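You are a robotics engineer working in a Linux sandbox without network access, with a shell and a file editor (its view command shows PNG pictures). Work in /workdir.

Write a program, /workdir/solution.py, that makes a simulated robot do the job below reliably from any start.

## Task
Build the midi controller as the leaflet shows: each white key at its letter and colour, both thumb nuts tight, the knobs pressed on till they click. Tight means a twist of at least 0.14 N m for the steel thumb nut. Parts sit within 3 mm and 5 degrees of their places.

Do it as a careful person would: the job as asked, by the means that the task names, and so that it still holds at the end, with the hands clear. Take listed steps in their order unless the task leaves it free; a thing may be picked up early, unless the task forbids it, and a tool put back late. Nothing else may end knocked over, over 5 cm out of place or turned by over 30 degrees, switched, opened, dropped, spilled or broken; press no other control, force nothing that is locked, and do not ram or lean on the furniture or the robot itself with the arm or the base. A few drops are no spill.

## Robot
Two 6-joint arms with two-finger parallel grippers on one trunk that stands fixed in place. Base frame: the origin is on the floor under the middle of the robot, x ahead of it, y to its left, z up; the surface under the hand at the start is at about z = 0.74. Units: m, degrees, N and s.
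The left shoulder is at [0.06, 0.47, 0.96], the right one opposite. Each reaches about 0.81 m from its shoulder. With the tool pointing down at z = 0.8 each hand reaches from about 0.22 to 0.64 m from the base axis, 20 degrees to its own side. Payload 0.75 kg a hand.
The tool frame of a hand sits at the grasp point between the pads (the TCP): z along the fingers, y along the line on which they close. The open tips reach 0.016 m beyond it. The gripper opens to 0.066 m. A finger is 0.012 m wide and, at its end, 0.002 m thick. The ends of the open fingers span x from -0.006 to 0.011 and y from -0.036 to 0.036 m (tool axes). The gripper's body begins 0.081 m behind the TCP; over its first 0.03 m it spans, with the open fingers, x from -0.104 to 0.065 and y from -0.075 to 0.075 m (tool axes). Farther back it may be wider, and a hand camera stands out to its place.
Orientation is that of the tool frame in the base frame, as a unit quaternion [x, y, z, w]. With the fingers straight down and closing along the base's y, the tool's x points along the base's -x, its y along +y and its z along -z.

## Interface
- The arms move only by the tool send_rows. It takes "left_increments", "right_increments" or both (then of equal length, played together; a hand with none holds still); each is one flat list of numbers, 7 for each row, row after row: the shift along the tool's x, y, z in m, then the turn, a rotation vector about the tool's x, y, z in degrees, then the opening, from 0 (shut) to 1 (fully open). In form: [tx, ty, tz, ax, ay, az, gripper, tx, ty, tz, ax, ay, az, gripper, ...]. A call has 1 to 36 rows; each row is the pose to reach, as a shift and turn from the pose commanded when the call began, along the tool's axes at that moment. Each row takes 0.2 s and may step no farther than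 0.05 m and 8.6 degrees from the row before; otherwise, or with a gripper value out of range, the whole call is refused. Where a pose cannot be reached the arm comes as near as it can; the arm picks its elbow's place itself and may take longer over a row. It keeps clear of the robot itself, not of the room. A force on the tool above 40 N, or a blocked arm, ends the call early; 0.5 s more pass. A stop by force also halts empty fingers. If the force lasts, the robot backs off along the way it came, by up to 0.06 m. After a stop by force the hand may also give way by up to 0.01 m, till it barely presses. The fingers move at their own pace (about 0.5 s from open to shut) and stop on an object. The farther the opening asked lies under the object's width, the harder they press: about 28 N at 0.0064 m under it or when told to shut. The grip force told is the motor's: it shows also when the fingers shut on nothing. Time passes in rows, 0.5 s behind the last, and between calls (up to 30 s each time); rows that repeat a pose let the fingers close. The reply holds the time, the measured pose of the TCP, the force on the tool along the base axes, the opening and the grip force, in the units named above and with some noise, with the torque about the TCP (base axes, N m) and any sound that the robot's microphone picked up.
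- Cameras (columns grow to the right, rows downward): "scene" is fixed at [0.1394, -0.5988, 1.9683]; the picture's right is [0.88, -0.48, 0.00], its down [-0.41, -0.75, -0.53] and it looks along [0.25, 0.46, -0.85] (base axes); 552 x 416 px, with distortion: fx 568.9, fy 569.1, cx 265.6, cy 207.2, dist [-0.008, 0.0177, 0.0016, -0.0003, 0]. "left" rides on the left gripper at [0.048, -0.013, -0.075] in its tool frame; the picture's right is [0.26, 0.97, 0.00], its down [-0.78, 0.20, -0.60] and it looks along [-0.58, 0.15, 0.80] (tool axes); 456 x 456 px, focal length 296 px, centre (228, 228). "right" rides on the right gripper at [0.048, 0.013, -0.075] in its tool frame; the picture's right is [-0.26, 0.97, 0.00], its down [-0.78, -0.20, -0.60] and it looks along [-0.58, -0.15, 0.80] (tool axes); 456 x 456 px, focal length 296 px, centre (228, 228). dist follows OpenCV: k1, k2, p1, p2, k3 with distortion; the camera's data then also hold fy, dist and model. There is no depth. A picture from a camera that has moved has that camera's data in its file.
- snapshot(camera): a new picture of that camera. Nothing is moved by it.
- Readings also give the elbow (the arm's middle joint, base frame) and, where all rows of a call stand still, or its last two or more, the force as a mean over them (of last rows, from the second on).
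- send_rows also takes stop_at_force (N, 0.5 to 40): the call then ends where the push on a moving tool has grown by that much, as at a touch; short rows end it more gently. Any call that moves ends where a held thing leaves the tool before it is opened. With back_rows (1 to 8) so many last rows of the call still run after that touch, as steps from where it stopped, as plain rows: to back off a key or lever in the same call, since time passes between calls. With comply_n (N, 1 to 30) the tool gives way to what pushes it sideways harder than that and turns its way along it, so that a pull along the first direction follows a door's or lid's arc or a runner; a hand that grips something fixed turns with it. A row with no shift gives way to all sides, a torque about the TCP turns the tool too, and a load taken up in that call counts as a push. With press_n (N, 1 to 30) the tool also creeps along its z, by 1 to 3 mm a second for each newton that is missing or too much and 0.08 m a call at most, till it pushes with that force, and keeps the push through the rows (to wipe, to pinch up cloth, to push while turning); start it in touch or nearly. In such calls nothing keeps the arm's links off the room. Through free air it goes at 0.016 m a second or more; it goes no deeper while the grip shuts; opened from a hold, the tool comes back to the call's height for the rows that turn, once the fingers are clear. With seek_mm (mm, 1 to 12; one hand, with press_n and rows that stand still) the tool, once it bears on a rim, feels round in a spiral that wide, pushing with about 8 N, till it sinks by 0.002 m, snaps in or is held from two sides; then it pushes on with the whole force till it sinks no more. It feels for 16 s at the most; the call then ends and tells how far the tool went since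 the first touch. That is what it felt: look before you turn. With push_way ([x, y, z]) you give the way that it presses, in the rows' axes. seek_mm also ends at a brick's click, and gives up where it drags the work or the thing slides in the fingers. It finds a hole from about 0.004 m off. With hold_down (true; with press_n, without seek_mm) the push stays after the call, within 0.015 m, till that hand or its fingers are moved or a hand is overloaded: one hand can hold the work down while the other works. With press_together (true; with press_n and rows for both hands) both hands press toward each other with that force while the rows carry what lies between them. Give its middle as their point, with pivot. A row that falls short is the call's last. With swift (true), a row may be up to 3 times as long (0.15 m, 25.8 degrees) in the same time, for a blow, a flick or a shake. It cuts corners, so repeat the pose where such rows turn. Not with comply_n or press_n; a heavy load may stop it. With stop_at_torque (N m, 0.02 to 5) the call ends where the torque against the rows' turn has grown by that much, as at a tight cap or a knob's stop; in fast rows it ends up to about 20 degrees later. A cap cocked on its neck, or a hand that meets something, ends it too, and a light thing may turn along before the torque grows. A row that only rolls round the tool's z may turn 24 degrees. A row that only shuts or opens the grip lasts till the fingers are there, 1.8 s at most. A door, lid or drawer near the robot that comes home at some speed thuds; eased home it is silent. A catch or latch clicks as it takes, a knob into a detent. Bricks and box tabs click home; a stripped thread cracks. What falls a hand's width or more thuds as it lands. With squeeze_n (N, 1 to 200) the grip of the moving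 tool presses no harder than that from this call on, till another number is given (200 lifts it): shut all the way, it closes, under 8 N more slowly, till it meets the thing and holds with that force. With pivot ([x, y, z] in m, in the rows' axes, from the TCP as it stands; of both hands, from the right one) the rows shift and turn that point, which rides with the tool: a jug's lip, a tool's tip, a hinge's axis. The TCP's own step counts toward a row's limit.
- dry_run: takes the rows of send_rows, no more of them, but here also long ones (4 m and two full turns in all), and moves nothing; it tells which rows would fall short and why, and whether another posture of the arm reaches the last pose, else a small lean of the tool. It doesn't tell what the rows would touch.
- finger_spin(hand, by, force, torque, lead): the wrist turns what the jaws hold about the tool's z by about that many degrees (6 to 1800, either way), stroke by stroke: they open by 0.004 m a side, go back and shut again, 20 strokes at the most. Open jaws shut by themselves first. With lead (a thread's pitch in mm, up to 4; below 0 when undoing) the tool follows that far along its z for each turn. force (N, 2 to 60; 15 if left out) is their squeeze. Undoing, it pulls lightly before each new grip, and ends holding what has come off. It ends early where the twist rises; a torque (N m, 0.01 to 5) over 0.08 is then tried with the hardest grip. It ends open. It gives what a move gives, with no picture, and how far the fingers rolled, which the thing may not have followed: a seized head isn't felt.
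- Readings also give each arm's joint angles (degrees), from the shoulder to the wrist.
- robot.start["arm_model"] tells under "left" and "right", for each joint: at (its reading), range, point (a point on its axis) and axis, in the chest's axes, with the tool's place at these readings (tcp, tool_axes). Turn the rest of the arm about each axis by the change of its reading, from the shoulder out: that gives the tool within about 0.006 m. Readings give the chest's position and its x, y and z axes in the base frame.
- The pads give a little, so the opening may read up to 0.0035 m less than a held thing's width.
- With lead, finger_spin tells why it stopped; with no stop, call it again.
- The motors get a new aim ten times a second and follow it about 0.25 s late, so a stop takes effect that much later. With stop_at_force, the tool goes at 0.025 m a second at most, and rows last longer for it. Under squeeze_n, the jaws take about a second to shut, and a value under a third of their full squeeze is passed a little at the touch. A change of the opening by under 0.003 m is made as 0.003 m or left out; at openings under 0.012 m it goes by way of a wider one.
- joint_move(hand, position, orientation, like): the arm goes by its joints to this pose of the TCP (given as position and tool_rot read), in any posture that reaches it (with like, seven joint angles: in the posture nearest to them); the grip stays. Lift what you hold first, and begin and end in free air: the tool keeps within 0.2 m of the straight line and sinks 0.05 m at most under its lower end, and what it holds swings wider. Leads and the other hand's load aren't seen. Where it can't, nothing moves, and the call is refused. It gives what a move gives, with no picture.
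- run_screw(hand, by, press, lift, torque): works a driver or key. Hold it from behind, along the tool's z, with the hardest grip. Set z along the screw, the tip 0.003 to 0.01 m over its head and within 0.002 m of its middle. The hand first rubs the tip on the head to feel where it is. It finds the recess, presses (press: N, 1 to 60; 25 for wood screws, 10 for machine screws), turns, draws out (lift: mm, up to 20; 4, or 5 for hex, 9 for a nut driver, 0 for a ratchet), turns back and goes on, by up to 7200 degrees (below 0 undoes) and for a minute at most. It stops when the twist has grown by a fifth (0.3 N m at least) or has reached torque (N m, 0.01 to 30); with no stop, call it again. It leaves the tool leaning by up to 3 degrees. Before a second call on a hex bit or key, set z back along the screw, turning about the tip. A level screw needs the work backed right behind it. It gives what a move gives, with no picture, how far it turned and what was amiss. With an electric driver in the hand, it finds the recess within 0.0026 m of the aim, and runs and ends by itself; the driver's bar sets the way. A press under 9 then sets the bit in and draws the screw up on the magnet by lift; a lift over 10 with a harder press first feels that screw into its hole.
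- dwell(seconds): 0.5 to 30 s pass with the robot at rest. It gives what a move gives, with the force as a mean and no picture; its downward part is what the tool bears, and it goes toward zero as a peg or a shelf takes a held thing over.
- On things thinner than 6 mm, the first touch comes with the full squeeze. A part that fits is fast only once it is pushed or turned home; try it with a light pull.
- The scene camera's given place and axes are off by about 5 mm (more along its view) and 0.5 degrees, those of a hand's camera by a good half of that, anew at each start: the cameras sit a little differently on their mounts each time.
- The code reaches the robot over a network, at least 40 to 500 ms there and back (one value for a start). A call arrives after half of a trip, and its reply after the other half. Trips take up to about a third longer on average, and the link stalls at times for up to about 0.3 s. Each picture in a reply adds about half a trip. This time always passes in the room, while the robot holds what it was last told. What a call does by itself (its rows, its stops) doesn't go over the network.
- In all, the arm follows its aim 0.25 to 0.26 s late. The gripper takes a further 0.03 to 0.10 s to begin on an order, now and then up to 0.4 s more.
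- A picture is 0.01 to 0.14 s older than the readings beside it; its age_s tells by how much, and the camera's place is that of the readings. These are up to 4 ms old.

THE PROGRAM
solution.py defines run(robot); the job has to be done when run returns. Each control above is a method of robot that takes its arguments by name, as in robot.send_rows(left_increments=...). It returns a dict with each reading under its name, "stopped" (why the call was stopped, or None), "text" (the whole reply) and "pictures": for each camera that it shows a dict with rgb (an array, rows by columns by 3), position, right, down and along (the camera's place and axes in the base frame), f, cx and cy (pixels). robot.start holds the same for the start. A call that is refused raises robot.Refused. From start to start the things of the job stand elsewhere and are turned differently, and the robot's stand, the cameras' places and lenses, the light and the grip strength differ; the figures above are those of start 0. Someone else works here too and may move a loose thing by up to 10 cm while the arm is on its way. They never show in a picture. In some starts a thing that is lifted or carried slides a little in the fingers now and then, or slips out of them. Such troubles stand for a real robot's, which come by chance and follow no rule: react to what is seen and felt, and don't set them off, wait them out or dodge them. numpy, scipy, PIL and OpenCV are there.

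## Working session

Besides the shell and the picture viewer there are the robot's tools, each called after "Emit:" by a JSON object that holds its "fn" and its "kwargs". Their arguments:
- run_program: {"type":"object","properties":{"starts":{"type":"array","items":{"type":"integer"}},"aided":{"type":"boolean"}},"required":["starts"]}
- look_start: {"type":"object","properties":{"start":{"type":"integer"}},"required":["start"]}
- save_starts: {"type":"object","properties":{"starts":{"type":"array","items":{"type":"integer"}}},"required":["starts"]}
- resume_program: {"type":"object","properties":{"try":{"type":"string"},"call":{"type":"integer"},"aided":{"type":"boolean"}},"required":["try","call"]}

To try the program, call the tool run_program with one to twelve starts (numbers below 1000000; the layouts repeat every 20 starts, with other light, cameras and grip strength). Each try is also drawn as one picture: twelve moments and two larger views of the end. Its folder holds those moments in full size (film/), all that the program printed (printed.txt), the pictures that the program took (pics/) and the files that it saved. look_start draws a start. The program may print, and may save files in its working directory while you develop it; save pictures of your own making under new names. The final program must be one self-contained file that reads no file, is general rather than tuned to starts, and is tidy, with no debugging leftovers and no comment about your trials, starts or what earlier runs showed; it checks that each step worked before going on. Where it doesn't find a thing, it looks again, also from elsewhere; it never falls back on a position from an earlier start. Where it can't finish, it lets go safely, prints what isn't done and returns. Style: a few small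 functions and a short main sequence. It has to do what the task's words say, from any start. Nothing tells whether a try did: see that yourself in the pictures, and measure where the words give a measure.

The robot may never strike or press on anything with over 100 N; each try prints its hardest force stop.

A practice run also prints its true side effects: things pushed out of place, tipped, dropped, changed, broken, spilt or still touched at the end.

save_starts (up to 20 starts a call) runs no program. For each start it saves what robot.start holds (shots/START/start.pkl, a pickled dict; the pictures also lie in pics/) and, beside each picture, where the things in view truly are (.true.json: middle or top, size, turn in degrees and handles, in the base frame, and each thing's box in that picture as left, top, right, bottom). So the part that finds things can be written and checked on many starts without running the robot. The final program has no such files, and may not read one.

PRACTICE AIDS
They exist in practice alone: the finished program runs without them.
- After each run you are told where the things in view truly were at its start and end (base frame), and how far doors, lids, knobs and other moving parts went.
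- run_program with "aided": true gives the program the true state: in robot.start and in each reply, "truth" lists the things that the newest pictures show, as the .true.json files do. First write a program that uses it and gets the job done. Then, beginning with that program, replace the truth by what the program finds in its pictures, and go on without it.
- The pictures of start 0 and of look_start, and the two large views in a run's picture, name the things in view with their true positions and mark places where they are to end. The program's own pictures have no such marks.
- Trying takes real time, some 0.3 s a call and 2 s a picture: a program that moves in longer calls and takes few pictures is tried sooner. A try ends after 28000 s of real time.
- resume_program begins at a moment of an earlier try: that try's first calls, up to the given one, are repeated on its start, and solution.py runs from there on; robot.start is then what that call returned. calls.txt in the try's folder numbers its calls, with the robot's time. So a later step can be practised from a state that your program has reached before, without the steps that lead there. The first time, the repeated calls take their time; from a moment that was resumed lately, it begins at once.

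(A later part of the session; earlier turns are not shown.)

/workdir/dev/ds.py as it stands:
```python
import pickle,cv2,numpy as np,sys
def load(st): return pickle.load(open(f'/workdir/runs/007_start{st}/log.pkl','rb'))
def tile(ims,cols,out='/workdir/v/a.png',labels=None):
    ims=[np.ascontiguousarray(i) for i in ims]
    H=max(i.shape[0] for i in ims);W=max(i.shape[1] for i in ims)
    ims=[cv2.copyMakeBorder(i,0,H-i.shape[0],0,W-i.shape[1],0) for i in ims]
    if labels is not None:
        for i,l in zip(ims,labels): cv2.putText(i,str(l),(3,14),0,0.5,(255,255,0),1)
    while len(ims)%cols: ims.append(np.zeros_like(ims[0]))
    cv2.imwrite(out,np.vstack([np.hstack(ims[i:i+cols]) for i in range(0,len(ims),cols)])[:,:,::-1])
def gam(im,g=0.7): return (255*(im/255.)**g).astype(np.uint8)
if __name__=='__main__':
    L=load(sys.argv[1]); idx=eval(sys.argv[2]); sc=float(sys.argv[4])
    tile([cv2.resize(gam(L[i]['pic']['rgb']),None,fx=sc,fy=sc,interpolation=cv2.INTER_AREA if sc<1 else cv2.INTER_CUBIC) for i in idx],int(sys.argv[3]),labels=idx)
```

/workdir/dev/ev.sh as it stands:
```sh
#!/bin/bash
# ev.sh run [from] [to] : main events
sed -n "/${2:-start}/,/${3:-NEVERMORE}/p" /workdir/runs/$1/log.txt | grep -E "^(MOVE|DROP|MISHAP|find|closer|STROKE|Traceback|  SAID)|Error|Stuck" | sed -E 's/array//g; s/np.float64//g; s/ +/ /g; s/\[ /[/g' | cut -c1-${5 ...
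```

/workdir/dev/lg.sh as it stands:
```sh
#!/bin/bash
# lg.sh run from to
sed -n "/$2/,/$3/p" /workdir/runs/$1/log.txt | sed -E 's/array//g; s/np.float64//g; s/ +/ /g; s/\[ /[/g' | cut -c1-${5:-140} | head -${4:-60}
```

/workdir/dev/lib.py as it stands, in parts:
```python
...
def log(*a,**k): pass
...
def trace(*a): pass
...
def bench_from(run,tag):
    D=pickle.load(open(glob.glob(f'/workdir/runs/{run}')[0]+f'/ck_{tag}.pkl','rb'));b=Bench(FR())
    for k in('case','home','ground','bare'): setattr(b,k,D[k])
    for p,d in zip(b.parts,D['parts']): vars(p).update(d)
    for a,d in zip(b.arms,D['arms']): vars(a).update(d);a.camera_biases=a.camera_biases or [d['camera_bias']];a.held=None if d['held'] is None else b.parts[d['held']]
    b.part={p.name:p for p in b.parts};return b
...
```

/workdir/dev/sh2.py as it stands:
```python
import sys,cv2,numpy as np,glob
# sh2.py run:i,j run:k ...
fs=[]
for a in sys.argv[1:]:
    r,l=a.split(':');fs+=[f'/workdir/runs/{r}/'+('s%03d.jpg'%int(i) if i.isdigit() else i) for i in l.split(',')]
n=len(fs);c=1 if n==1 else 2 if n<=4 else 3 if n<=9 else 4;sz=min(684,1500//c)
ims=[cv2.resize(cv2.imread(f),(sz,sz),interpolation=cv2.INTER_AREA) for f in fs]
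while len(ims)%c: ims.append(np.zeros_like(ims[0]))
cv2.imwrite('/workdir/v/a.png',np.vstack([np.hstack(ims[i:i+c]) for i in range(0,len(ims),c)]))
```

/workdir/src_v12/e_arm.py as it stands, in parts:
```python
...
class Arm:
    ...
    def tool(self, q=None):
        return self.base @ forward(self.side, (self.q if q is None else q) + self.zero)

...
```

```bash
cd /workdir; dev/ev.sh 036_start108 "CHECKPOINT control rail" "CHECKPOINT left thumb" 60 130 | grep -v SAID; dev/ev.sh 036_start108 "" "CHECKPOINT drawn" 20 130; for s in 103 107; do grep -A16 "CHECKPOINT green" runs/036_start$s/log.txt | sed -E 's/ +/ /g' | cut -c1-130; done
```

```text
MOVE left thumb nut right [1.43 0. 5. ] 20 1 (([380., -44., 749.]), 0) t 1460.3
MOVE left thumb nut left [1.79 0. 5. ] 25 1 seat t 1046.5
MISHAP stopped in row 6 (left hand): the force on the tool passed its limit at 40 N (the readings are from after the stop); the co
MISHAP stopped (left hand): the force on the tool passed its limit at 40 N (the readings are from after the stop); the commanded p
MISHAP stopped (left hand): the force on the tool passed its limit at 44 N (the readings are from after the stop); the commanded p
MISHAP stopped (left hand): the force on the tool passed its limit at 40 N (the readings are from after the stop); the commanded p
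MISHAP stopped (left hand): the force on the tool passed its limit at 50 N (the readings are from after the stop); the commanded p
MISHAP stopped (left hand): the force on the tool passed its limit at 40 N (the readings are from after the stop); the commanded p
MISHAP stopped (left hand): the force on the tool passed its limit at 42 N (the readings are from after the stop); the commanded p
MISHAP stopped (left hand): the force on the tool passed its limit at 41 N (the readings are from after the stop); the commanded p
MISHAP stopped (left hand): the force on the tool passed its limit at 40 N (the readings are from after the stop); the commanded p
MISHAP stopped (left hand): the force on the tool passed its limit at 40 N (the readings are from after the stop); the commanded p
MISHAP stopped (left hand): the arm was blocked (hand on something outside); the commanded pose is now the measured one
MOVE left thumb nut left [1.79 0. 5. ] 25 1 seat t 1665.6
MISHAP the fingers missed
find left thumb nut [((1.05), ([547., 109., 749.])), ((1.07), ([547., 109., 749.])), ((0.02), ([529., 75., 798.]))] 3
closer left thumb nut False 1.04 [546.49 109.56 748.81] [-0. -0. 1.]
MOVE left thumb nut left [1.79 0. 5. ] 25 1 seat t 1745.2
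STROKE left 16 [-0.07 0.5 -0.87] t 1807.0
closer right thumb nut False 0.87 [294.82 -217.84 750.53] [-1. -0.02 0.03]
closer green knob False 0.84 [393.32 -414.88 750.31] [0.11 0.99 -0.07]
MOVE control rail right [0 0 2] 0 0 (([420., -452., 740.]), 0) t 227.8
MOVE right thumb nut right [8.8 0. -4. ] 0 1 (([369.66, -1.66, 759. ]), 135) t 267.9
CHECKPOINT green knob 2148 cpu 213
 case 0.73 1384 (array([ 0.01, -0.07, 0.81, 0.32, -0.68, 0.15]), np.float64(1.0))
settle 0 [ 0.03 -0.7 -0.85 -0.01 -0.7 -0.87]
 pull 0 [ 1.95 -2.07 -2.25] [-4. -6.2 2.8]
 pull 1.5 [ 6.39 -3.28 -2.53] [-4. -4.9 1.1]
 pull 1.5 [ 6.69 -2.29 -3.86] [-6.8 -6. 1.1]
 pull 3.0 [ 6.67 -0.95 -3.76] [-9.3 -6.1 4.1]
 pull 4.5 [ 6.91 0.57 -3.94] [-11.8 -6.2 5. ]
 pull 6.0 [ 6.91 0.97 -3.94] [-11.5 -5.3 4.8]
 pull 7.5 [ 6.85 1.82 -3.63] [-12.1 -5.3 4.9]
 pull 9.0 [ 6.97 1.72 -3.74] [-14.3 -7.2 7.2]
 pull 10.5 [ 7.01 2.85 -4.12] [-14.1 -4.6 6.9]
 pull 12.0 [ 7.11 3.04 -4.22] [-16.7 -4.2 8.1]
 pull 13.5 [ 7.31 3.23 -4.22] [-16.6 -2.5 8.5]
 pull 15.0 [ 7.2 4.03 -4.21] [-19.5 -3.7 8.7]
 pull 16.5 [ 7.36 3.79 -4.22] [-21.1 -6. 8.9]
 pull 18.0 [ 7.56 4.28 -4.32] [-22.1 -3.5 10.9]
CHECKPOINT green knob 1808 cpu 239
 case 0.68 1267 (array([-0.54, -0.14, -0.9 , -0.02, -0.49, -0.01]), np.float64(0.3))
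settle 1 [-0.01 -0.09 -1.19 -0.01 -0.09 -1.26]
 pull 0 [ 2.73 -2.01 -1.98] [-3.9 -5.2 2. ]
 pull 0.0 [ 4.43 -1.16 -1.75] [-3.4 -5.8 2.2]
 pull 1.5 [ 6.79 -1.29 -2.92] [-5.6 -6. 3.1]
 pull 1.5 [ 7.09 -0.77 -3.93] [-8.3 -6.6 3.3]
 pull 3.0 [ 6.86 -0.08 -4.15] [-8.5 -6.8 3.2]
 pull 4.5 [ 6.71 1.52 -4.22] [-8.5 -1.9 3.1]
 pull 6.0 [ 6.82 1.32 -4.34] [-9.8 -4.6 2.5]
 pull 7.5 [ 6.9 1.22 -4.36] [-13. -5.7 6. ]
 pull 9.0 [ 7.01 1.63 -4.43] [-14.9 -7.5 5.7]
 pull 10.5 [ 7.09 2.23 -4.34] [-15.5 -6.1 6.9]
 pull 12.0 [ 6.96 3.43 -4.33] [-16.5 -5.8 6.4]
 pull 13.5 [ 7.53 4.84 -4.39] [-16.1 -2.2 8.9]
 pull 15.0 [ 7.74 4.45 -4.4 ] [-17.5 -2.5 8.7]
 pull 16.5 [ 7.83 4.65 -4.5 ] [-22.4 -5.5 10.3]
```

```bash
cd /workdir; grep -A26 "CHECKPOINT green" runs/036_start103/log.txt | tail -11 | sed -E 's/ +/ /g' | cut -c1-150; for f in runs/036_*/log.txt; do echo $f $(awk '/CHECKPOINT green/{p=1} p&&/pull/{l=$0} p&&/back/{print l, $0}' $f | sed -E 's/ +/ /g'); done | cut -c10-230; dev/lg.sh 036_start108 "t 1046.5" "t 1665.6" 30 150 | grep -v SAID
```

```text
 pull 18.0 [ 7.56 4.28 -4.32] [-22.1 -3.5 10.9]
 pull 19.5 [ 8.07 5.05 -4.1 ] [-22.9 -5.9 11.9]
 pull 21.0 [ 8.26 5.44 -4.2 ] [-26.2 -5. 13.7]
 pull 22.5 [ 8.37 5.64 -4.4 ] [-27.2 -5.7 14.5]
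 SAID 2174 ['stopped in row 5 (right hand): the arm was blocked (hand on something outside); the commanded pose is now the measured one']
Traceback (most recent call last):
 File "solution.py", line 2147, in run
 if b.home is None: build(b)
 ~~~~~^^^
 File "solution.py", line 2071, in build
 push_back(bench)
start100/log.txt pull 13.5 [35.59 6.57 -9.15] [-17.6 6. 7.1] back [-15.48 4.85 -0.08 0.28 -0.78 2.71]
start101/log.txt pull 18.0 [41.26 10.48 -9.38] [-18. 7.1 10.5] back [-14.38 -5.52 0.2 0.41 -0.35 -2.55]
start103/log.txt pull 22.5 [ 8.37 5.64 -4.4 ] [-27.2 -5.7 14.5] Traceback (most recent call last): pull 22.5 [ 8.37 5.64 -4.4 ] [-27.2 -5.7 14.5] push_back(bench) pull 22.5 [ 8.37 5.64 -4.4 ] [-27.2 -5.7 14.5] File "solut
start104/log.txt
start106/log.txt pull 13.5 [41.23 -1.88 -8.3 ] [-15.7 -8.4 6.9] back [-5.06 12.51 0.26 -0.12 -0.77 7.82]
start107/log.txt pull 24.0 [ 8.8 6.98 -4.84] [-27.9 -6.4 14.5] Traceback (most recent call last): pull 24.0 [ 8.8 6.98 -4.84] [-27.9 -6.4 14.5] push_back(bench) pull 24.0 [ 8.8 6.98 -4.84] [-27.9 -6.4 14.5] File "solution
start108/log.txt pull 13.5 [40.3 -1.27 -6.91] [-16.5 -8.6 5.5] back [-9.55 7.56 0.09 -0.58 -0.6 6.43]
start110/log.txt pull 13.5 [38.15 9.28 -7.78] [-15.7 4.6 7.3] back [-11.16 6.04 0.94 0.46 -0.26 3.22]
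start111/log.txt pull 15.0 [ 39.54 8.88 -13.68] [-15.1 2.9 5.1] back [-19.95 9.57 0.25 0.47 -0.36 0.99]
start112/log.txt pull 13.5 [34.74 7.68 -8.29] [-15.9 6. 7.8] back [-20.22 1.74 0.47 0.43 -0.55 1.46]
start113/log.txt pull 24.0 [ 40.36 -23.77 -9.1 ] [-14.8 -5.7 6.7] back [-7.07 0.03 1.09 -0.54 -0.48 3.35]
start114/log.txt pull 15.0 [39.98 11.5 -8.95] [-12.5 5. 6.6] back [-11.12 -1.21 -0.83 0.27 -0.27 -0.07]
MOVE left thumb nut left [1.79 0. 5. ] 25 1 seat t 1046.5
 part left thumb nut 0.99 0.99 39 [-0.7 -0.2 -0.28 -0. 0.02 0. ]
 shot 109 fetch left thumb nut
settle 1 [0.96 -0.25 1.08 0.93 -0.21 1.09]
 grip 19.8 [-0.17 0.45 1.47 -0.26 0.09 -0.19]
 held 0.99 27 [-0.43 -0.34 1.9 -0.1 0.05 -0.02] w 19.8
 case 0.62 347 (([0.79, 0.33, 0.66, -0.26, -0.22, -0.12]), (0.2))
 pin 0.99 15 [-0.33 0.57]
 miss [-16.14 14.82 33.12]
 shot 110 hover left thumb nut
settle 5 [0.45 0.57 0.64]
 sink [0.87 -0.12 0.48] [0.4 -0.1 3.4]
 sink [1.27 -0.13 3.65] [0.5 1.3 8. ]
 held 0.81 24 [-1.15 -0.31 1.53 -0.09 0.29 -0.02] w 18.7
 end [0.6 0.24 3.67] drop 4.303558737059461
 shot 111 end left thumb nut
MISHAP stopped in row 6 (left hand): the force on the tool passed its limit at 40 N (the readings are from after the stop); the commanded pose is now 
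 held 0.99 26 [-2.31 -0.22 0.11 -0.06 0.68 -0.01] w 18.5
MISHAP stopped (left hand): the force on the tool passed its limit at 40 N (the readings are from after the stop); the commanded pose is now the measu
 held 0.99 26 [-1.87 -0.21 -5.97 -0.07 0.22 -0.01] w 18.5
MISHAP stopped (left hand): the force on the tool passed its limit at 44 N (the readings are from after the stop); the commanded pose is now the measu
 held 0.99 26 [-0.11 -0.09 -0.13 -0.06 -0.08 -0. ] w 18.5
MISHAP stopped (left hand): the force on the tool passed its limit at 40 N (the readings are from after the stop); the commanded pose is now the measu
 held 0.99 26 [-0.1 -0.08 -0.15 -0.06 -0.07 -0. ] w 18.5
MISHAP stopped (left hand): the force on the tool passed its limit at 50 N (the readings are from after the stop); the commanded pose is now the measu
```

```bash
cd /workdir; cat > /tmp/a.py <<'E'
from lib import *
T=pickle.load(open('/workdir/runs/036_start108/trace.pkl','rb'))
b=bench_from('036_start108','left_thumb_nut');a=b.arms[0]
import re
ns=[int(m) for m in re.findall(r'SAID (\d+) \[.stopped',open('/workdir/runs/036_start108/log.txt').read())];print(ns)
for t in T:
    if ns[0]-8<=t['n']<=ns[0]+24 and t['side']=='left': print(t['n'],t['call'],t['kind'],a.tool(t['q'])[:3,3].round(1),a.tool(t['aim'])[:3,3].round(0),t['F'],round(t['w'],1))
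print(b.case[:3,3])
E
dev/py /tmp/a.py; dev/lg.sh 036_start108 "t 1046.5" "t 1745.2" 70 110 | grep -v SAID | tail -32; python3 dev/sh2.py 036_start108:110,111,112,113
```

```text
[1045, 1056, 1063, 1069, 1075, 1085, 1095, 1105, 1115, 1125, 1153]
1037 dwell reply [541.5  70.8 834.3] [544.  70. 842.] [0.1 0.  4.6] 19.6
1038 joint_move reply [530.5  61.8 842.2] [537.  56. 876.] [ 4.4 -3.6 -3.2] 19.6
1039 joint_move reply [539.8  70.2 834. ] [543.  69. 841.] [-0.6 -0.1  3.7] 19.6
1040 dwell reply [539.6  70.1 833.8] [543.  69. 841.] [ 1.2 -1.5  4. ] 19.6
1041 joint_move reply [540.   69.4 827.6] [541.  67. 835.] [ 0.4 -0.1  3.4] 19.1
1042 joint_move reply [540.3  69.5 827.4] [541.  67. 831.] [0.5 1.3 8. ] 18.7
1043 snapshot look [540.3  69.6 827.5] [541.  67. 831.] [0.5 1.3 8. ] 18.7
1044 send_rows reply [536.3  71.8 827.5] [545.  65. 871.] [ 2.  -2.5 -8.6] 18.7
1045 send_rows reply [521.6  85.  828.3] [526.  76. 891.] [-1.6  2.9 -2.8] 18.5
1046 send_rows reply [516.9  84.1 837.5] [526.  81. 885.] [ 12.8 -13.7 -16.4] 18.5
1047 send_rows reply [515.5  84.7 841. ] [517.  79. 867.] [  6.1  -4.5 -10.9] 18.7
1048 joint_move reply [515.1  85.8 841.7] [520.  81. 873.] [ 5.  -5.7 -8.5] 18.7
1049 send_rows reply [514.1  93.8 857.9] [519.  92. 882.] [ 6.3 -6.2 -2.6] 18.7
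1050 send_rows reply [512.7 102.3 858.2] [518. 101. 884.] [ 9.8 -6.6 -1.1] 18.7
1051 send_rows reply [513.7 107.8 852.7] [519. 106. 877.] [ 5.3 -4.5 -2.5] 18.7
1052 send_rows reply [518.5 103.3 820.8] [515. 105. 811.] [-5.5  5.9 16.2] 18.5
1053 snapshot look [518.3 103.1 820.8] [515. 105. 811.] [-5.5  5.9 16.2] 18.5
1054 joint_move reply [519.8 101.1 815.3] [513.  94. 799.] [-13.5  14.   21.8] 18.5
1055 joint_move reply [520.8 100.8 815.1] [518. 105. 783.] [-15.9  14.9  32.9] 18.5
1056 dwell reply [520.4 100.6 815.2] [518. 105. 783.] [-1.5  1.1  3.5] 18.5
1057 send_rows reply [522.7  99.1 856.2] [526.  97. 871.] [ 0.3  0.  -4.4] 18.5
1058 send_rows reply [525.2  98.2 867.4] [524.  95. 878.] [ 8.2 -5.9 -1.6] 18.5
1059 joint_move reply [524.4  99.2 864.7] [526.  97. 872.] [ 0.7 -0.4  1.2] 18.5
1060 send_rows reply [524.3 104.  815.1] [524. 103. 811.] [-2.7  2.7 11.3] 18.5
1061 snapshot look [524.1 103.9 814.9] [524. 103. 811.] [-2.7  2.7 11.3] 18.5
1062 joint_move reply [529.8 100.8 815.2] [518.  94. 790.] [-12.3  14.   26. ] 18.5
1063 joint_move reply [529.4 100.1 815.1] [530. 101. 782.] [-2.3  2.9  2.1] 18.5
1064 send_rows reply [531.2  98.1 857.1] [535.  96. 872.] [ 1.4 -0.3 -3.6] 18.5
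1065 send_rows reply [532.7  96.3 869.1] [532.  93. 880.] [ 8.2 -5.1 -3.1] 18.5
1066 joint_move reply [531.8  96.6 865. ] [534.  96. 873.] [-0.7  1.   1.3] 18.5
1067 send_rows reply [529.7 100.6 815.4] [533. 101. 808.] [-3.6  4.8 13.5] 18.5
1068 snapshot look [529.8 100.6 815.2] [533. 101. 808.] [-3.6  4.8 13.5] 18.5
1069 joint_move reply [529.8 100.1 815.3] [526.  94. 793.] [-2.2  2.3  2.3] 18.5
[485.36 -28.97 750.14]
MISHAP stopped (left hand): the force on the tool passed its limit at 50 N (the readings are from after the st
 held 0.99 26 [-0.11 -0.09 -0.14 -0.06 -0.08 -0. ] w 18.5
MISHAP stopped (left hand): the force on the tool passed its limit at 40 N (the readings are from after the st
 held 0.99 26 [-0.13 -0.1 -0.17 -0.07 -0.1 -0. ] w 18.5
MISHAP stopped (left hand): the force on the tool passed its limit at 42 N (the readings are from after the st
 held 0.99 26 [-0.03 -0.11 -0.23 -0.07 -0.19 -0. ] w 18.5
MISHAP stopped (left hand): the force on the tool passed its limit at 41 N (the readings are from after the st
 held 0.99 26 [0.04 -0.11 -0.27 -0.07 -0.22 -0. ] w 18.5
MISHAP stopped (left hand): the force on the tool passed its limit at 40 N (the readings are from after the st
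 held 0.99 26 [0.04 -0.11 -0.28 -0.08 -0.24 -0. ] w 18.5
MISHAP stopped (left hand): the force on the tool passed its limit at 40 N (the readings are from after the st
 held 0.99 26 [0.05 -0.1 -0.31 -0.07 -0.22 -0. ] w 18.5
MISHAP stopped (left hand): the arm was blocked (hand on something outside); the commanded pose is now the mea
 held 0.99 26 [0.02 -0.11 -0.26 -0.07 -0.21 -0. ] w 18.5
settle 0 [-0.68 1.96 -2.92 -0.64 1.89 -2.84]
 part left thumb nut 0.99 0.99 39 [-2.7 0.33 -0.02 -0.02 -0.08 -0. ]
 shot 112 down left thumb nut
MOVE left thumb nut left [1.79 0. 5. ] 25 1 seat t 1665.6
 part left thumb nut 0.96 0.99 39 [0.4 0.08 0.2 0.01 0.04 0. ]
 shot 113 fetch left thumb nut
settle 5 [-0.41 -0.58 3.07 -0.44 -0.57 3.04]
 grip 0.0 [11.58 -0.47 -3.38 -0.46 1.78 -0.52]
MISHAP the fingers missed
 case 0.74 1530 (([-4.75, 3.11, -0.12, -0.12, 0.42, 6.38]), (0.0))
 seat left thumb nut 0.02 0.12 1 [-0.01 -0. 0.37]
find left thumb nut [((1.05), ([547., 109., 749.])), ((1.07), ([547., 109., 749.])), ((0.02), ([529., 75., 798
 case 0.51 169 (([0.79, 0.5 , -0.31, 0.19, -0.39, -0.54]), (-0.3))
 seat left thumb nut 0.04 0.12 8 [0.02 0.17 5.72]
closer left thumb nut False 1.04 [546.49 109.56 748.81] [-0. -0. 1.]
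 shot 114 closer left thumb nut
 shot 115 closer left thumb nut
MOVE left thumb nut left [1.79 0. 5. ] 25 1 seat t 1745.2
```

View /workdir/v/a.png

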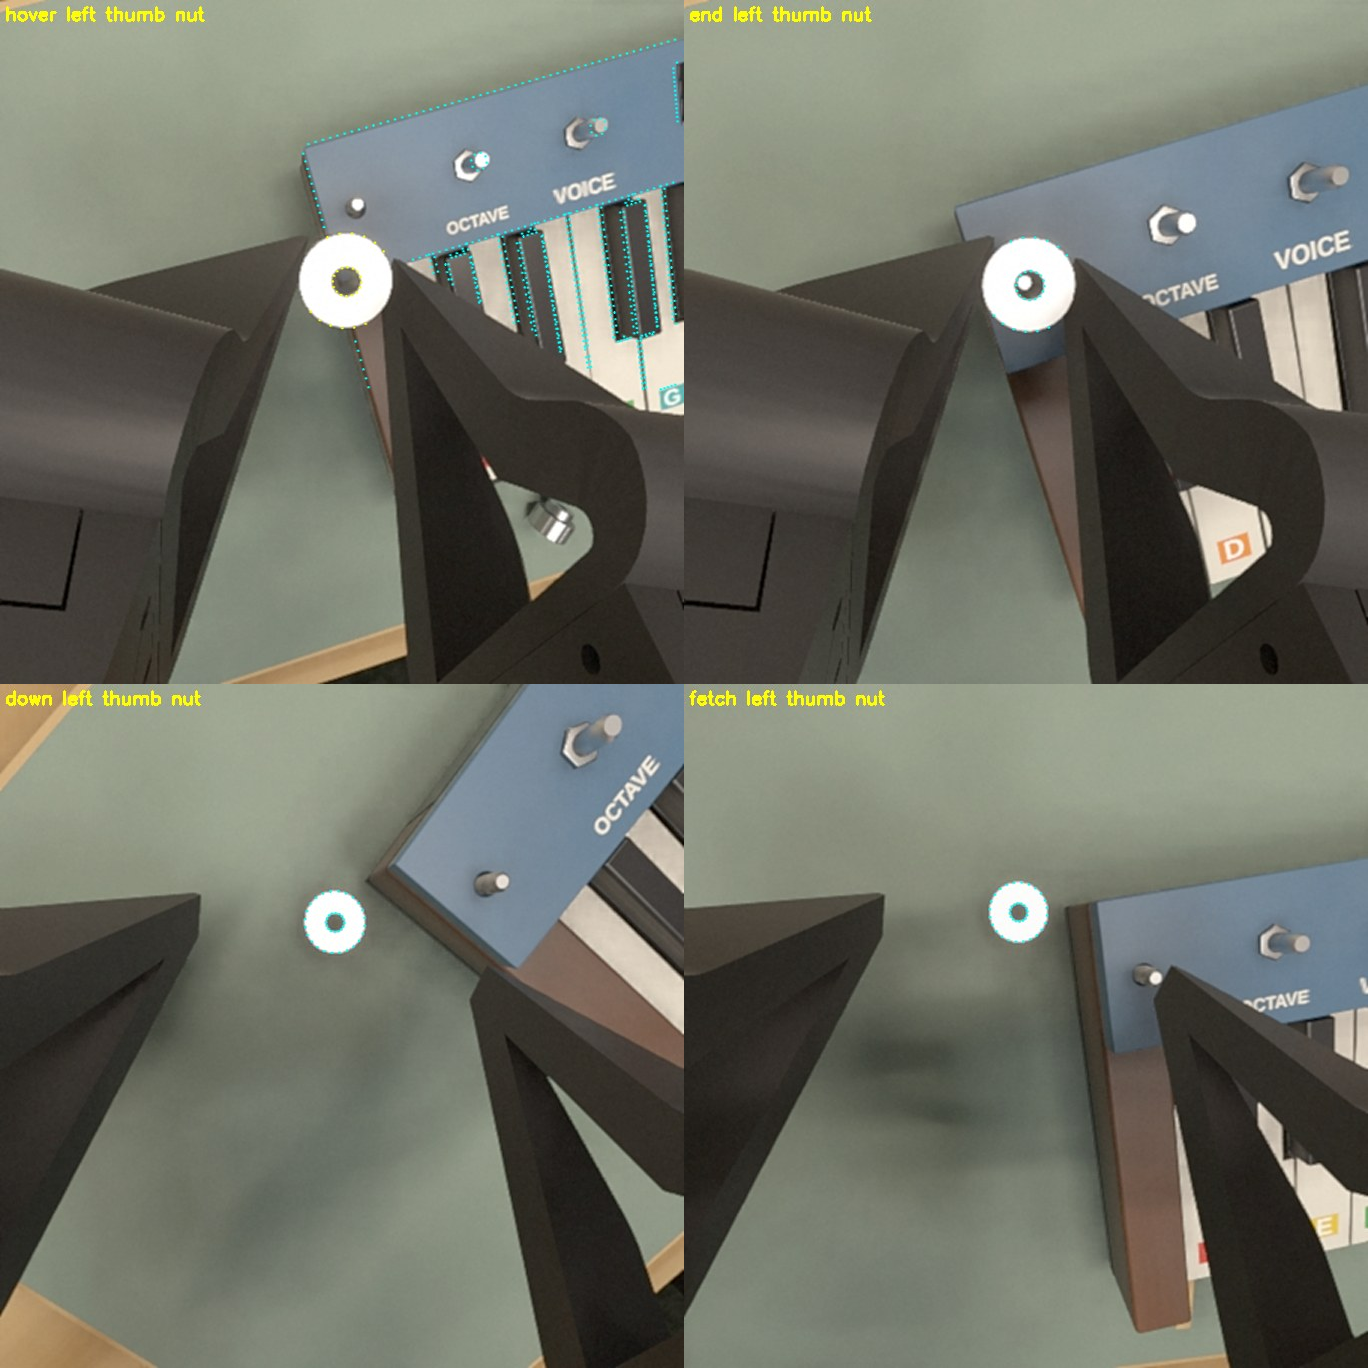

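```bash
cd /workdir; wc -l src/*.py; cat src/k_job.py src/z_main.py
```

```text
    79 src/a_geometry.py
   244 src/b_vision.py
    39 src/c_kinematics.py
   211 src/d_kit.py
   241 src/e_arm.py
   363 src/f_find.py
   254 src/g_bench.py
   149 src/h_plan.py
   211 src/i_hands.py
   103 src/j_fasten.py
   163 src/k_job.py
    35 src/z_main.py
  2092 total


# ---------------------------------------------------------------- the job


def recover(bench, part):
    """After a mishap: frees the hands and finds the part again, unless it is still held."""
    for arm in bench.arms:
        if arm.held and arm.empty():
            arm.held.T, arm.held = arm.tool() @ arm.in_hand, None
        if not arm.held and arm.grip == 0 and arm.opening > 3:
            arm.set_grip(arm.opening + 9)
        if not arm.parked:
            arm.rise(30)
    if not any(arm.held for arm in bench.arms):
        find(bench, part)


def carry(bench, part, move):
    if move is None:
        return shove(bench, part)
    arm, grip, goal = move
    log('MOVE', part.name, arm.side, np.array(grip.tips), grip.pitch, grip.flip, goal if isinstance(goal, str) else (goal[:3, 3], round(heading(goal))), 't', arm.reply['clock'])  # DEV
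    part.shun(grip, 0.5)  # a grip that keeps failing gives way to others
    fetch(bench, bench.use(arm), part, grip)
    if not isinstance(goal, str):
        set_down(bench, arm, goal)
    elif goal == 'seat':
        install(bench, arm)
    else:
        hand_over(bench, arm)
    part.shun(grip, -0.5)


def next_move(bench, part):
    """Plans the part's next move, with a fresh look at the table if it has to be put down there."""
    move = plan_move(bench, part)
    if move is None or not isinstance(move[2], str):
        target = bench.case[:3, 3] - (150, 0, 0) if move is None else move[2][:3, 3]
        bench.map(look_down(bench.nearest_arm(target) if move is None else bench.use(move[0]), target))
        move = plan_move(bench, part)
    return move


def put_away(bench, arm):
    """Puts the held part on the nearest free spot: upright if it is held so, else as it can lie, else as it hangs."""
    part, held = arm.held, Grip((0, 0, 0), arm.width, 0, 0)
    held.T = inv(arm.in_hand)
    toppled = [turn('y', 90), turn('x', 180)] if part.round else [turn('x', angle) for angle in (90, -90, 180)]
    for rest in [np.eye(4), *toppled, pose((DOWN @ arm.in_hand)[:3, :3])]:
        move = stopover(bench, part, [{(arm, held): 0}], lambda at: norm(at - arm.tool()[:3, 3]) / 100, rest, 6)
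        if move:
            return set_down(bench, bench.use(arm), move[2])
    raise Stuck(f'there is no room to put the {part.name} down')


def advance(bench, part):
    """One move on the part's way from where it is to being fast in its seat."""
    if part.seated:
        (tighten if part.kind == 'nut' else press)(bench, part)
    else:
        carry(bench, part, next_move(bench, part))


def persist(bench, part, action, done):
    """Repeats an action on the part till it is done, getting over mishaps."""
    upset, searches = False, 0
    for _ in range(40):
        holder = next((arm for arm in bench.arms if arm.held), None)
        try:
            if upset:
                upset = False
                recover(bench, part)
            elif holder:
                put_away(bench, holder)
            elif done():
                return
            elif part.T is not None:
                action(bench, part)
            elif searches < 2:
                searches += 1
                survey(bench)
                upset = part.T is None
            else:
                raise Stuck(f'the {part.name} is not to be found')
        except Mishap as mishap:
            print(f'{part.name}: {mishap}')
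            log('MISHAP', mishap)  # DEV
            upset = True
    raise Stuck(f'the {part.name} would not go in')


def clear_away(bench, part, case):
    move = plan_aside(bench, part, case) or next_move(bench, part)
    if move and str(move[2]) == 'seat':
        raise Stuck(f'there is no room for the {part.name}')
    carry(bench, part, move)


def at_bar(bench, tips, pitches):
    """The handiest arm and its tool's pose in the case's frame, of those with the fingertips at this pose and one of these pitches."""
    def cost(arm, pitch, tool):
        return abs(pitch) / 30 + strain(stretch(arm.side, inv(arm.base) @ bench.case @ tool)) + abs(arm.joints(bench.case @ tool)[5]) / 200
    tools = [(arm, pitch, tips @ Grip((0, 0, 0), 0, pitch, flip).T) for arm in bench.arms for pitch in pitches for flip in (0, 1)]
    arm, _, tool = min(tools, key=lambda choice: cost(*choice))
    bench.use(arm).travel(vantage(bench.case @ tool))
    if not see_case(bench, [arm.look()]):
        raise Mishap('the case is not where it was')
    return arm, tool


def drag(arm, way):
    """Takes the tool along a level way, pressing harder whenever the case's friction holds it back."""
    start, along, force, done = arm.tool(), unit(way), 0, 0
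    slanted = along - (0, 0, 0.4 * along[0])  # else the hand rides up as it pushes outward, and bears down as it pulls
    while force < 26 and done < norm(way) - 2:
        arm.push(pose(at=min(done + 3, norm(way)) * along) @ start, force * slanted)
        before, done = done, (arm.tool() - start)[:3, 3] @ along
        log('  pull', force, (arm.tool() - start)[:3, 3], arm.force)  # DEV
        force += 1.5 * (done < before + 2)
    arm.push(arm.tool())


def pull(bench, target):
    """Draws the case by its front bar to target."""
    arm, tool = at_bar(bench, BAR, range(-30, 31, 6))
    close_on(arm, bench.case @ tool, 12.5)
    drag(arm, ((target - bench.case) @ tool)[:3, 3] * (1, 1, 0))
    bench.case = arm.tool() @ inv(tool)
    let_go(arm)
    remember(bench, arm)
    log('  drawn', gap(bench.home, bench.case))  # DEV


def push_back(bench):
    """Pushes the case by its front bar back toward where it stood."""
    arm, tool = at_bar(bench, shift(-99, 0, 9), (24, 30))
    way = min(30, gap(bench.case, bench.home)[0] - 5)
    arm.grip = 0
    reach_in(arm, bench.case @ tool)
    drag(arm, (way + 7) * bench.case[:3, 0])
    arm.follow(arm.line(shift(-10, 0, 40) @ arm.tool(), 8, arm.tool()))
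    bench.case = bench.case @ shift(way)
    remember(bench, arm)
    log('  back', gap(bench.home, bench.case))  # DEV


def precarious(bench, part):
    """Whether the part leans or lies on its side close to the table's edge, where it may slide or roll off."""
    return part.T[2, 2] < 0.98 and not on_table(bench.ground, apply(part.T, part.middle), 42)


def prepare(bench):
    """Puts parts aside that lie badly, then draws the case a little toward the robot, so that the hands reach its back."""
    def placed_well(part):
        return part.T is None or not (precarious(bench, part) or far > 8 and CASE.touches(part.shape, inv(target) @ part.T, 16))
    far = np.mean([(inv(arm.base) @ bench.home)[0, 3] for arm in bench.arms]) - 480
    target = bench.home @ shift(-np.clip(far, 0, 36))
    remember(bench, bench.use(bench.arms[1]))
    for part in bench.parts:
        persist(bench, part, functools.partial(clear_away, case=target), functools.partial(placed_well, part))
    if far > 8:
        persist(bench, bench.parts[0], lambda *_: pull(bench, target), lambda: gap(target, bench.case)[0] < 8)


def build(bench):
    survey(bench)
    checkpoint(bench, 'survey')  # DEV
    prepare(bench)
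    checkpoint(bench, 'drawn')  # DEV
    for part in bench.parts:
        persist(bench, part, advance, lambda: part.seated and part.fast)
        print(f'{part.name}: in place')
        checkpoint(bench, part.name)  # DEV
    for _ in range(2):
        if gap(bench.case, bench.home)[0] > 30:
            push_back(bench)


def withdraw(bench):
    """Puts down what is still held and takes the hands clear."""
    for arm in bench.arms:
        if arm.held:
            with contextlib.suppress(Stuck, Mishap):
                put_away(bench, arm)
        with contextlib.suppress(Mishap):
            arm.park()


def run(robot):
    bench = Bench(robot)
    try:
        build(bench)
    except (Stuck, Mishap) as reason:
        print(f'Giving up: {reason}.')
    withdraw(bench)
    undone = [part.name for part in bench.parts if not (part.seated and part.fast)]
    print('Not done: ' + ', '.join(undone) if undone else 'The controller is built.')
```

```bash
cd /workdir; cat src/i_hands.py
```

```text
# ---------------------------------------------------------------- taking and placing

TIPS = [(2.4, -10, 16.5), (2.4, 10, 16.5)]


def above(tool, height):
    """The tool raised by height, in the plane between its fingers."""
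    return tool @ pose(at=height * unit(tool[2, :3] * (1, 0, 1)))


def behind(tool, distance):
    return tool @ shift(z=-distance)


def vantage(goal):
    """A pose from which the camera shows what the fingers would have at goal."""
    return behind(above(goal, 40), 30)


def reach_in(arm, goal, way=above):
    """Lines the fingers up a little short of goal and takes them straight in. Returns the aim that has them there."""
    arm.follow(arm.line(way(goal, 34)), rest=1)
    aim = way(arm.settle(way(goal, 20), TIPS, 1.2), -20)
    arm.glide(aim)
    return aim


def close_on(arm, goal, width, way=above, play=7):
    """Brings the fingers round something of this width at goal and shuts them."""
    arm.grip = width + play
    reach_in(arm, goal, way)
    arm.set_grip(0)
    log('  grip', round(arm.opening, 1), gap(goal, arm.tool()))  # DEV
    if abs(arm.opening - width) > 3.6:
        arm.set_grip(width + play)
        arm.follow(arm.line(way(goal, 34)))
        raise Mishap('the fingers missed')


def pinched(arm, T, tool):
    """Where in the hand a part is that lay at T and was to be gripped by tool: the jaws centre it, but leave the rest."""
    return PADS @ inv(tool @ PADS @ step(gap(tool @ PADS, inv(T) @ arm.tool() @ PADS) * (1, 0, 1, 0, 1, 0)))


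def fetch(bench, arm, part, grip):
    ways = (stance(bench, arm, part, grip.T, grip.width, part.T, rough=rough)[1] for rough in (False, True))
    S = inv(part.T) @ next(way for way in ways if way is not None)
    arm.grip = FULL_OPENING
    arm.travel(vantage(part.T @ S @ grip.T))
    view = arm.look()
    found = see_part(bench, view, part)
    shot(view, [(part.shape, found.T)], 'fetch ' + part.name)  # DEV
    if found.score < 0.33:
        raise Mishap(f'the {part.name} is not where it was')
    part.T = min((levelled(part, found.T) @ spun for spun in part.turns), key=lambda T: norm(gap(part.T, T)[3:]))
    close_on(arm, shift(z=-3 * (part.kind == 'strip')) @ part.T @ S @ grip.T, grip.width)
    arm.take(part, pinched(arm, part.T @ S, grip.T))
    bench.vacate(part)
    arm.rise(35)


def let_go(arm, way=above):
    """Opens the fingers a little and takes them away to where the camera shows the part."""
    tool, arm.held = arm.tool(), None
    arm.set_grip(arm.opening + 5.5)
    arm.glide(way(tool, 20))
    arm.grip = FULL_OPENING
    arm.follow(arm.line(behind(way(tool, 40), 30)), rest=2)


def set_down(bench, arm, spot):
    part = arm.held
    spot = stance(bench, arm, part, inv(arm.in_hand), arm.width, spot, 6, 0)[1]
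    if spot is None:
        raise Mishap(f'the {part.name} cannot be put down as it is held')
    arm.travel(shift(z=35) @ spot @ inv(arm.in_hand))
    see_held(arm.look())
    arm.glide(shift(z=-8.5) @ arm.settle(shift(z=8) @ spot @ inv(arm.in_hand), TIPS, 2.5))
    part.T = spot
    let_go(arm)
    view = arm.look()
    found = see_part(bench, view, part)
    shot(view, [(part.shape, found.T)], 'down ' + part.name)  # DEV
    if found.score < 0.45:
        raise Mishap(f'the {part.name} is not where it was put')
    part.T = levelled(part, found.T)


def hand_over(bench, giver):
    """Passes the held part to the other hand, which takes it by its top."""
    part, taker = giver.held, bench.partner(giver)
    plan = meeting(bench, giver, part, inv(giver.in_hand), giver.width)
    if plan is None:
        raise Mishap(f'the {part.name} cannot be passed on as it is held')
    T, tool, width = plan
    giver.travel(T @ inv(giver.in_hand), MAT_Z + 70)
    T = see_held(giver.look())
    taker.grip = width + 25
    taker.travel(behind(T @ tool, 55), MAT_Z + 70)
    view, hand = taker.look(), [(hand_shape(round(giver.width)), giver.tool())]
    starts = [T @ shift(x, y) for x in (0, -6, 6) for y in (0, -4, 4, -8, 8)]
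    found = max((fit([view], part.shape, start, T, (5, 5, 3, 2, 2, 2), hand) for start in starts), key=lambda found: found.share)
    log('  handover', round(found.share, 2), int(found.count), gap(T, found.T))  # DEV
    shot(view, [(part.shape, found.T)], 'hand ' + part.name)  # DEV
    if found.share < 0.4:
        raise Mishap(f'the {part.name} is not held as it seemed')
    close_on(taker, found.T @ tool, width, behind, 12)
    taker.take(part, pinched(taker, found.T, tool))
    let_go(giver, behind)
    giver.park()


def shove(bench, part):
    """Pushes a part that the fingers cannot get round to where they can."""
    arm, tool, push = plan_shove(bench, part)
    log('MOVE shove', part.name, arm.side, tool[:3, 3], tool[:3, 2], push)  # DEV
    arm.grip = 0
    bench.use(arm).travel(above(tool, 50))
    aim = reach_in(arm, tool)
    for share in np.linspace(0, 1, 7)[1:]:
        arm.glide(pose(at=share * push) @ aim)
        log('  shove', arm.tool()[:3, 3], arm.force)  # DEV
    arm.rise(35)
    part.T = pose(at=push - 10 * unit(push)) @ part.T
    find(bench, part)


def way_in(bench, arm, part):
    """The part's poses in the case's frame from just over its pins down to where it is let go."""
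    end = stance(bench, arm, part, inv(arm.in_hand), arm.width, bench.case @ part.seat, part.drop + 3, 0)[1]
    if end is None:
        raise Mishap(f'the {part.name} cannot be put in as it is held')
    end = inv(bench.case) @ end
    seat = shift(z=part.seat[2, 3] - end[2, 3]) @ end
    end = shift(z=max(end[2, 3] - seat[2, 3] + (part.kind == 'white'), part.proud - 1)) @ seat
    if part.kind != 'strip':
        return [shift(z=part.entry + z) @ seat for z in (2.5, -3.5)] + [end]
    low = min((-1, 1), key=lambda s: stretch(arm.side, bench.case @ seat @ turn('y', 12 * s) @ inv(arm.in_hand)))
    ways = [[seat @ shift(0.5 * s * (tilt > 5), 0, z + 94 * np.sin(np.radians(tilt))) @ turn('y', tilt * s)
             for tilt, z in ((12, 16), (12, 3), (9, 2), (6, 2), (3, 2))] + [end] for s in (low, -low)]
    return next((way for way in ways if bench.clear(hand_shape(round(arm.width)), bench.case @ way[1] @ inv(arm.in_hand), part)), ways[0])


def line_up(bench, arm, part, offset):
    """Brings the held part over its seat, going by pictures. Returns its way in and the aim that has it at the way's start."""
    planned = way_in(bench, arm, part)
    over = bench.case @ planned[0] @ inv(arm.in_hand)
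    arm.travel(behind(over, 45) if part.round else shift(z=22) @ over, MAT_Z + 75)
    for again in (False,) if part.round else (False, True):
        view = arm.look()
        see_held(view)
        if not see_case(bench, [view], part):
            shot(view, [bench.others(part)[0], (part.shape, view.tool @ arm.in_hand)], 'LOST ' + part.name)  # DEV
            locate_case(bench, arm, part)
            return None, None
        if part.round:
            see_pin(bench, view, part)
        way = [bench.case @ shift(*offset) @ T for T in (planned if part.round else way_in(bench, arm, part))]
        holes = apply(arm.in_hand, part.holes)
        miss = apply(view.tool, holes) - apply(way[0], part.holes)
        log('  miss', miss.ravel())  # DEV
        shot(view, [bench.others(part)[0], (part.shape, view.tool @ arm.in_hand)] + ([(PINS[part.kind], bench.case @ part.seat @ shift(z=part.entry))] if part.round else []), 'hover ' + part.name)  # DEV
        if not again or norm(miss * (1, 1, 0.3)).max() > 0.7:
            aim = arm.settle(way[0] @ inv(arm.in_hand), holes, 0.55)
    return way, aim


def lower_in(arm, part, way, aim):
    """Lowers the held part along its way, feeling round if it stands on a pin's tip, and trims its place.
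    Returns how far it stays above the way's end."""
    def miss():
        return apply(arm.tool() @ arm.in_hand, part.holes) - apply(T, part.holes)
    trim = aim @ arm.in_hand @ inv(way[0])
    for T in way[1:]:
        aim = pose(at=apply(trim, way[0][:3, 3]) - way[0][:3, 3]) @ pose(trim[:3, :3] @ T[:3, :3], T[:3, 3]) @ inv(arm.in_hand)
        arm.glide(aim)
        log('  sink', miss().ravel(), arm.force)  # DEV
        for x, y in (*-circle(0, 0, 1.1, 6), (0, 0)) if T is way[1] and part.kind != 'strip' else ():
            if miss()[0, 2] > 1.2:
                arm.glide(shift(x, y) @ aim)
                log('  feel', miss()[0], arm.force)  # DEV
    view = arm.look()
    see_held(view)
    log('  end', miss().ravel(), 'drop', T[2, 3] - MAT_Z - part.seat[2, 3])  # DEV
    shot(view, [(part.shape, view.tool @ arm.in_hand)], 'end ' + part.name)  # DEV
    for _ in range(0 if part.round else 3):
        if miss()[:, 2].max() < 7 and abs(miss()[-1, :2]).max() > 0.8:
            aim = shift(*-0.7 * miss()[-1, :2]) @ aim
            arm.glide(aim)
            log('  trim', miss().ravel(), arm.force)  # DEV
    return miss()[:, 2].max()


def install(bench, arm):
    part, first = arm.held, arm.in_hand
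    for attempt, offset in enumerate([(0, 0), (0, 0), *circle(0, 0, 1.2, 6)[[3, 0, 2, 5, 4, 1]]][:8 if part.round else 4]):
        way, aim = line_up(bench, arm, part, offset)
        slides_down = part.kind == 'rail' or attempt and part.kind == 'black'
        if way and lower_in(arm, part, way, aim) < (9 if slides_down else 4.5 - part.proud / 5):
            break
        arm.rise(15)
        if part.kind in ('black', 'rail') and norm(gap(first, arm.in_hand)[3:]) > 6:
            raise Mishap(f'the {part.name} has turned in the fingers')
    else:
        raise Mishap(f'the {part.name} does not go down')
    part.T = arm.tool() @ arm.in_hand
    let_go(arm)
    inspect(bench, arm, part)
    part.fast |= part.kind == 'knob' and arm.clicked
```

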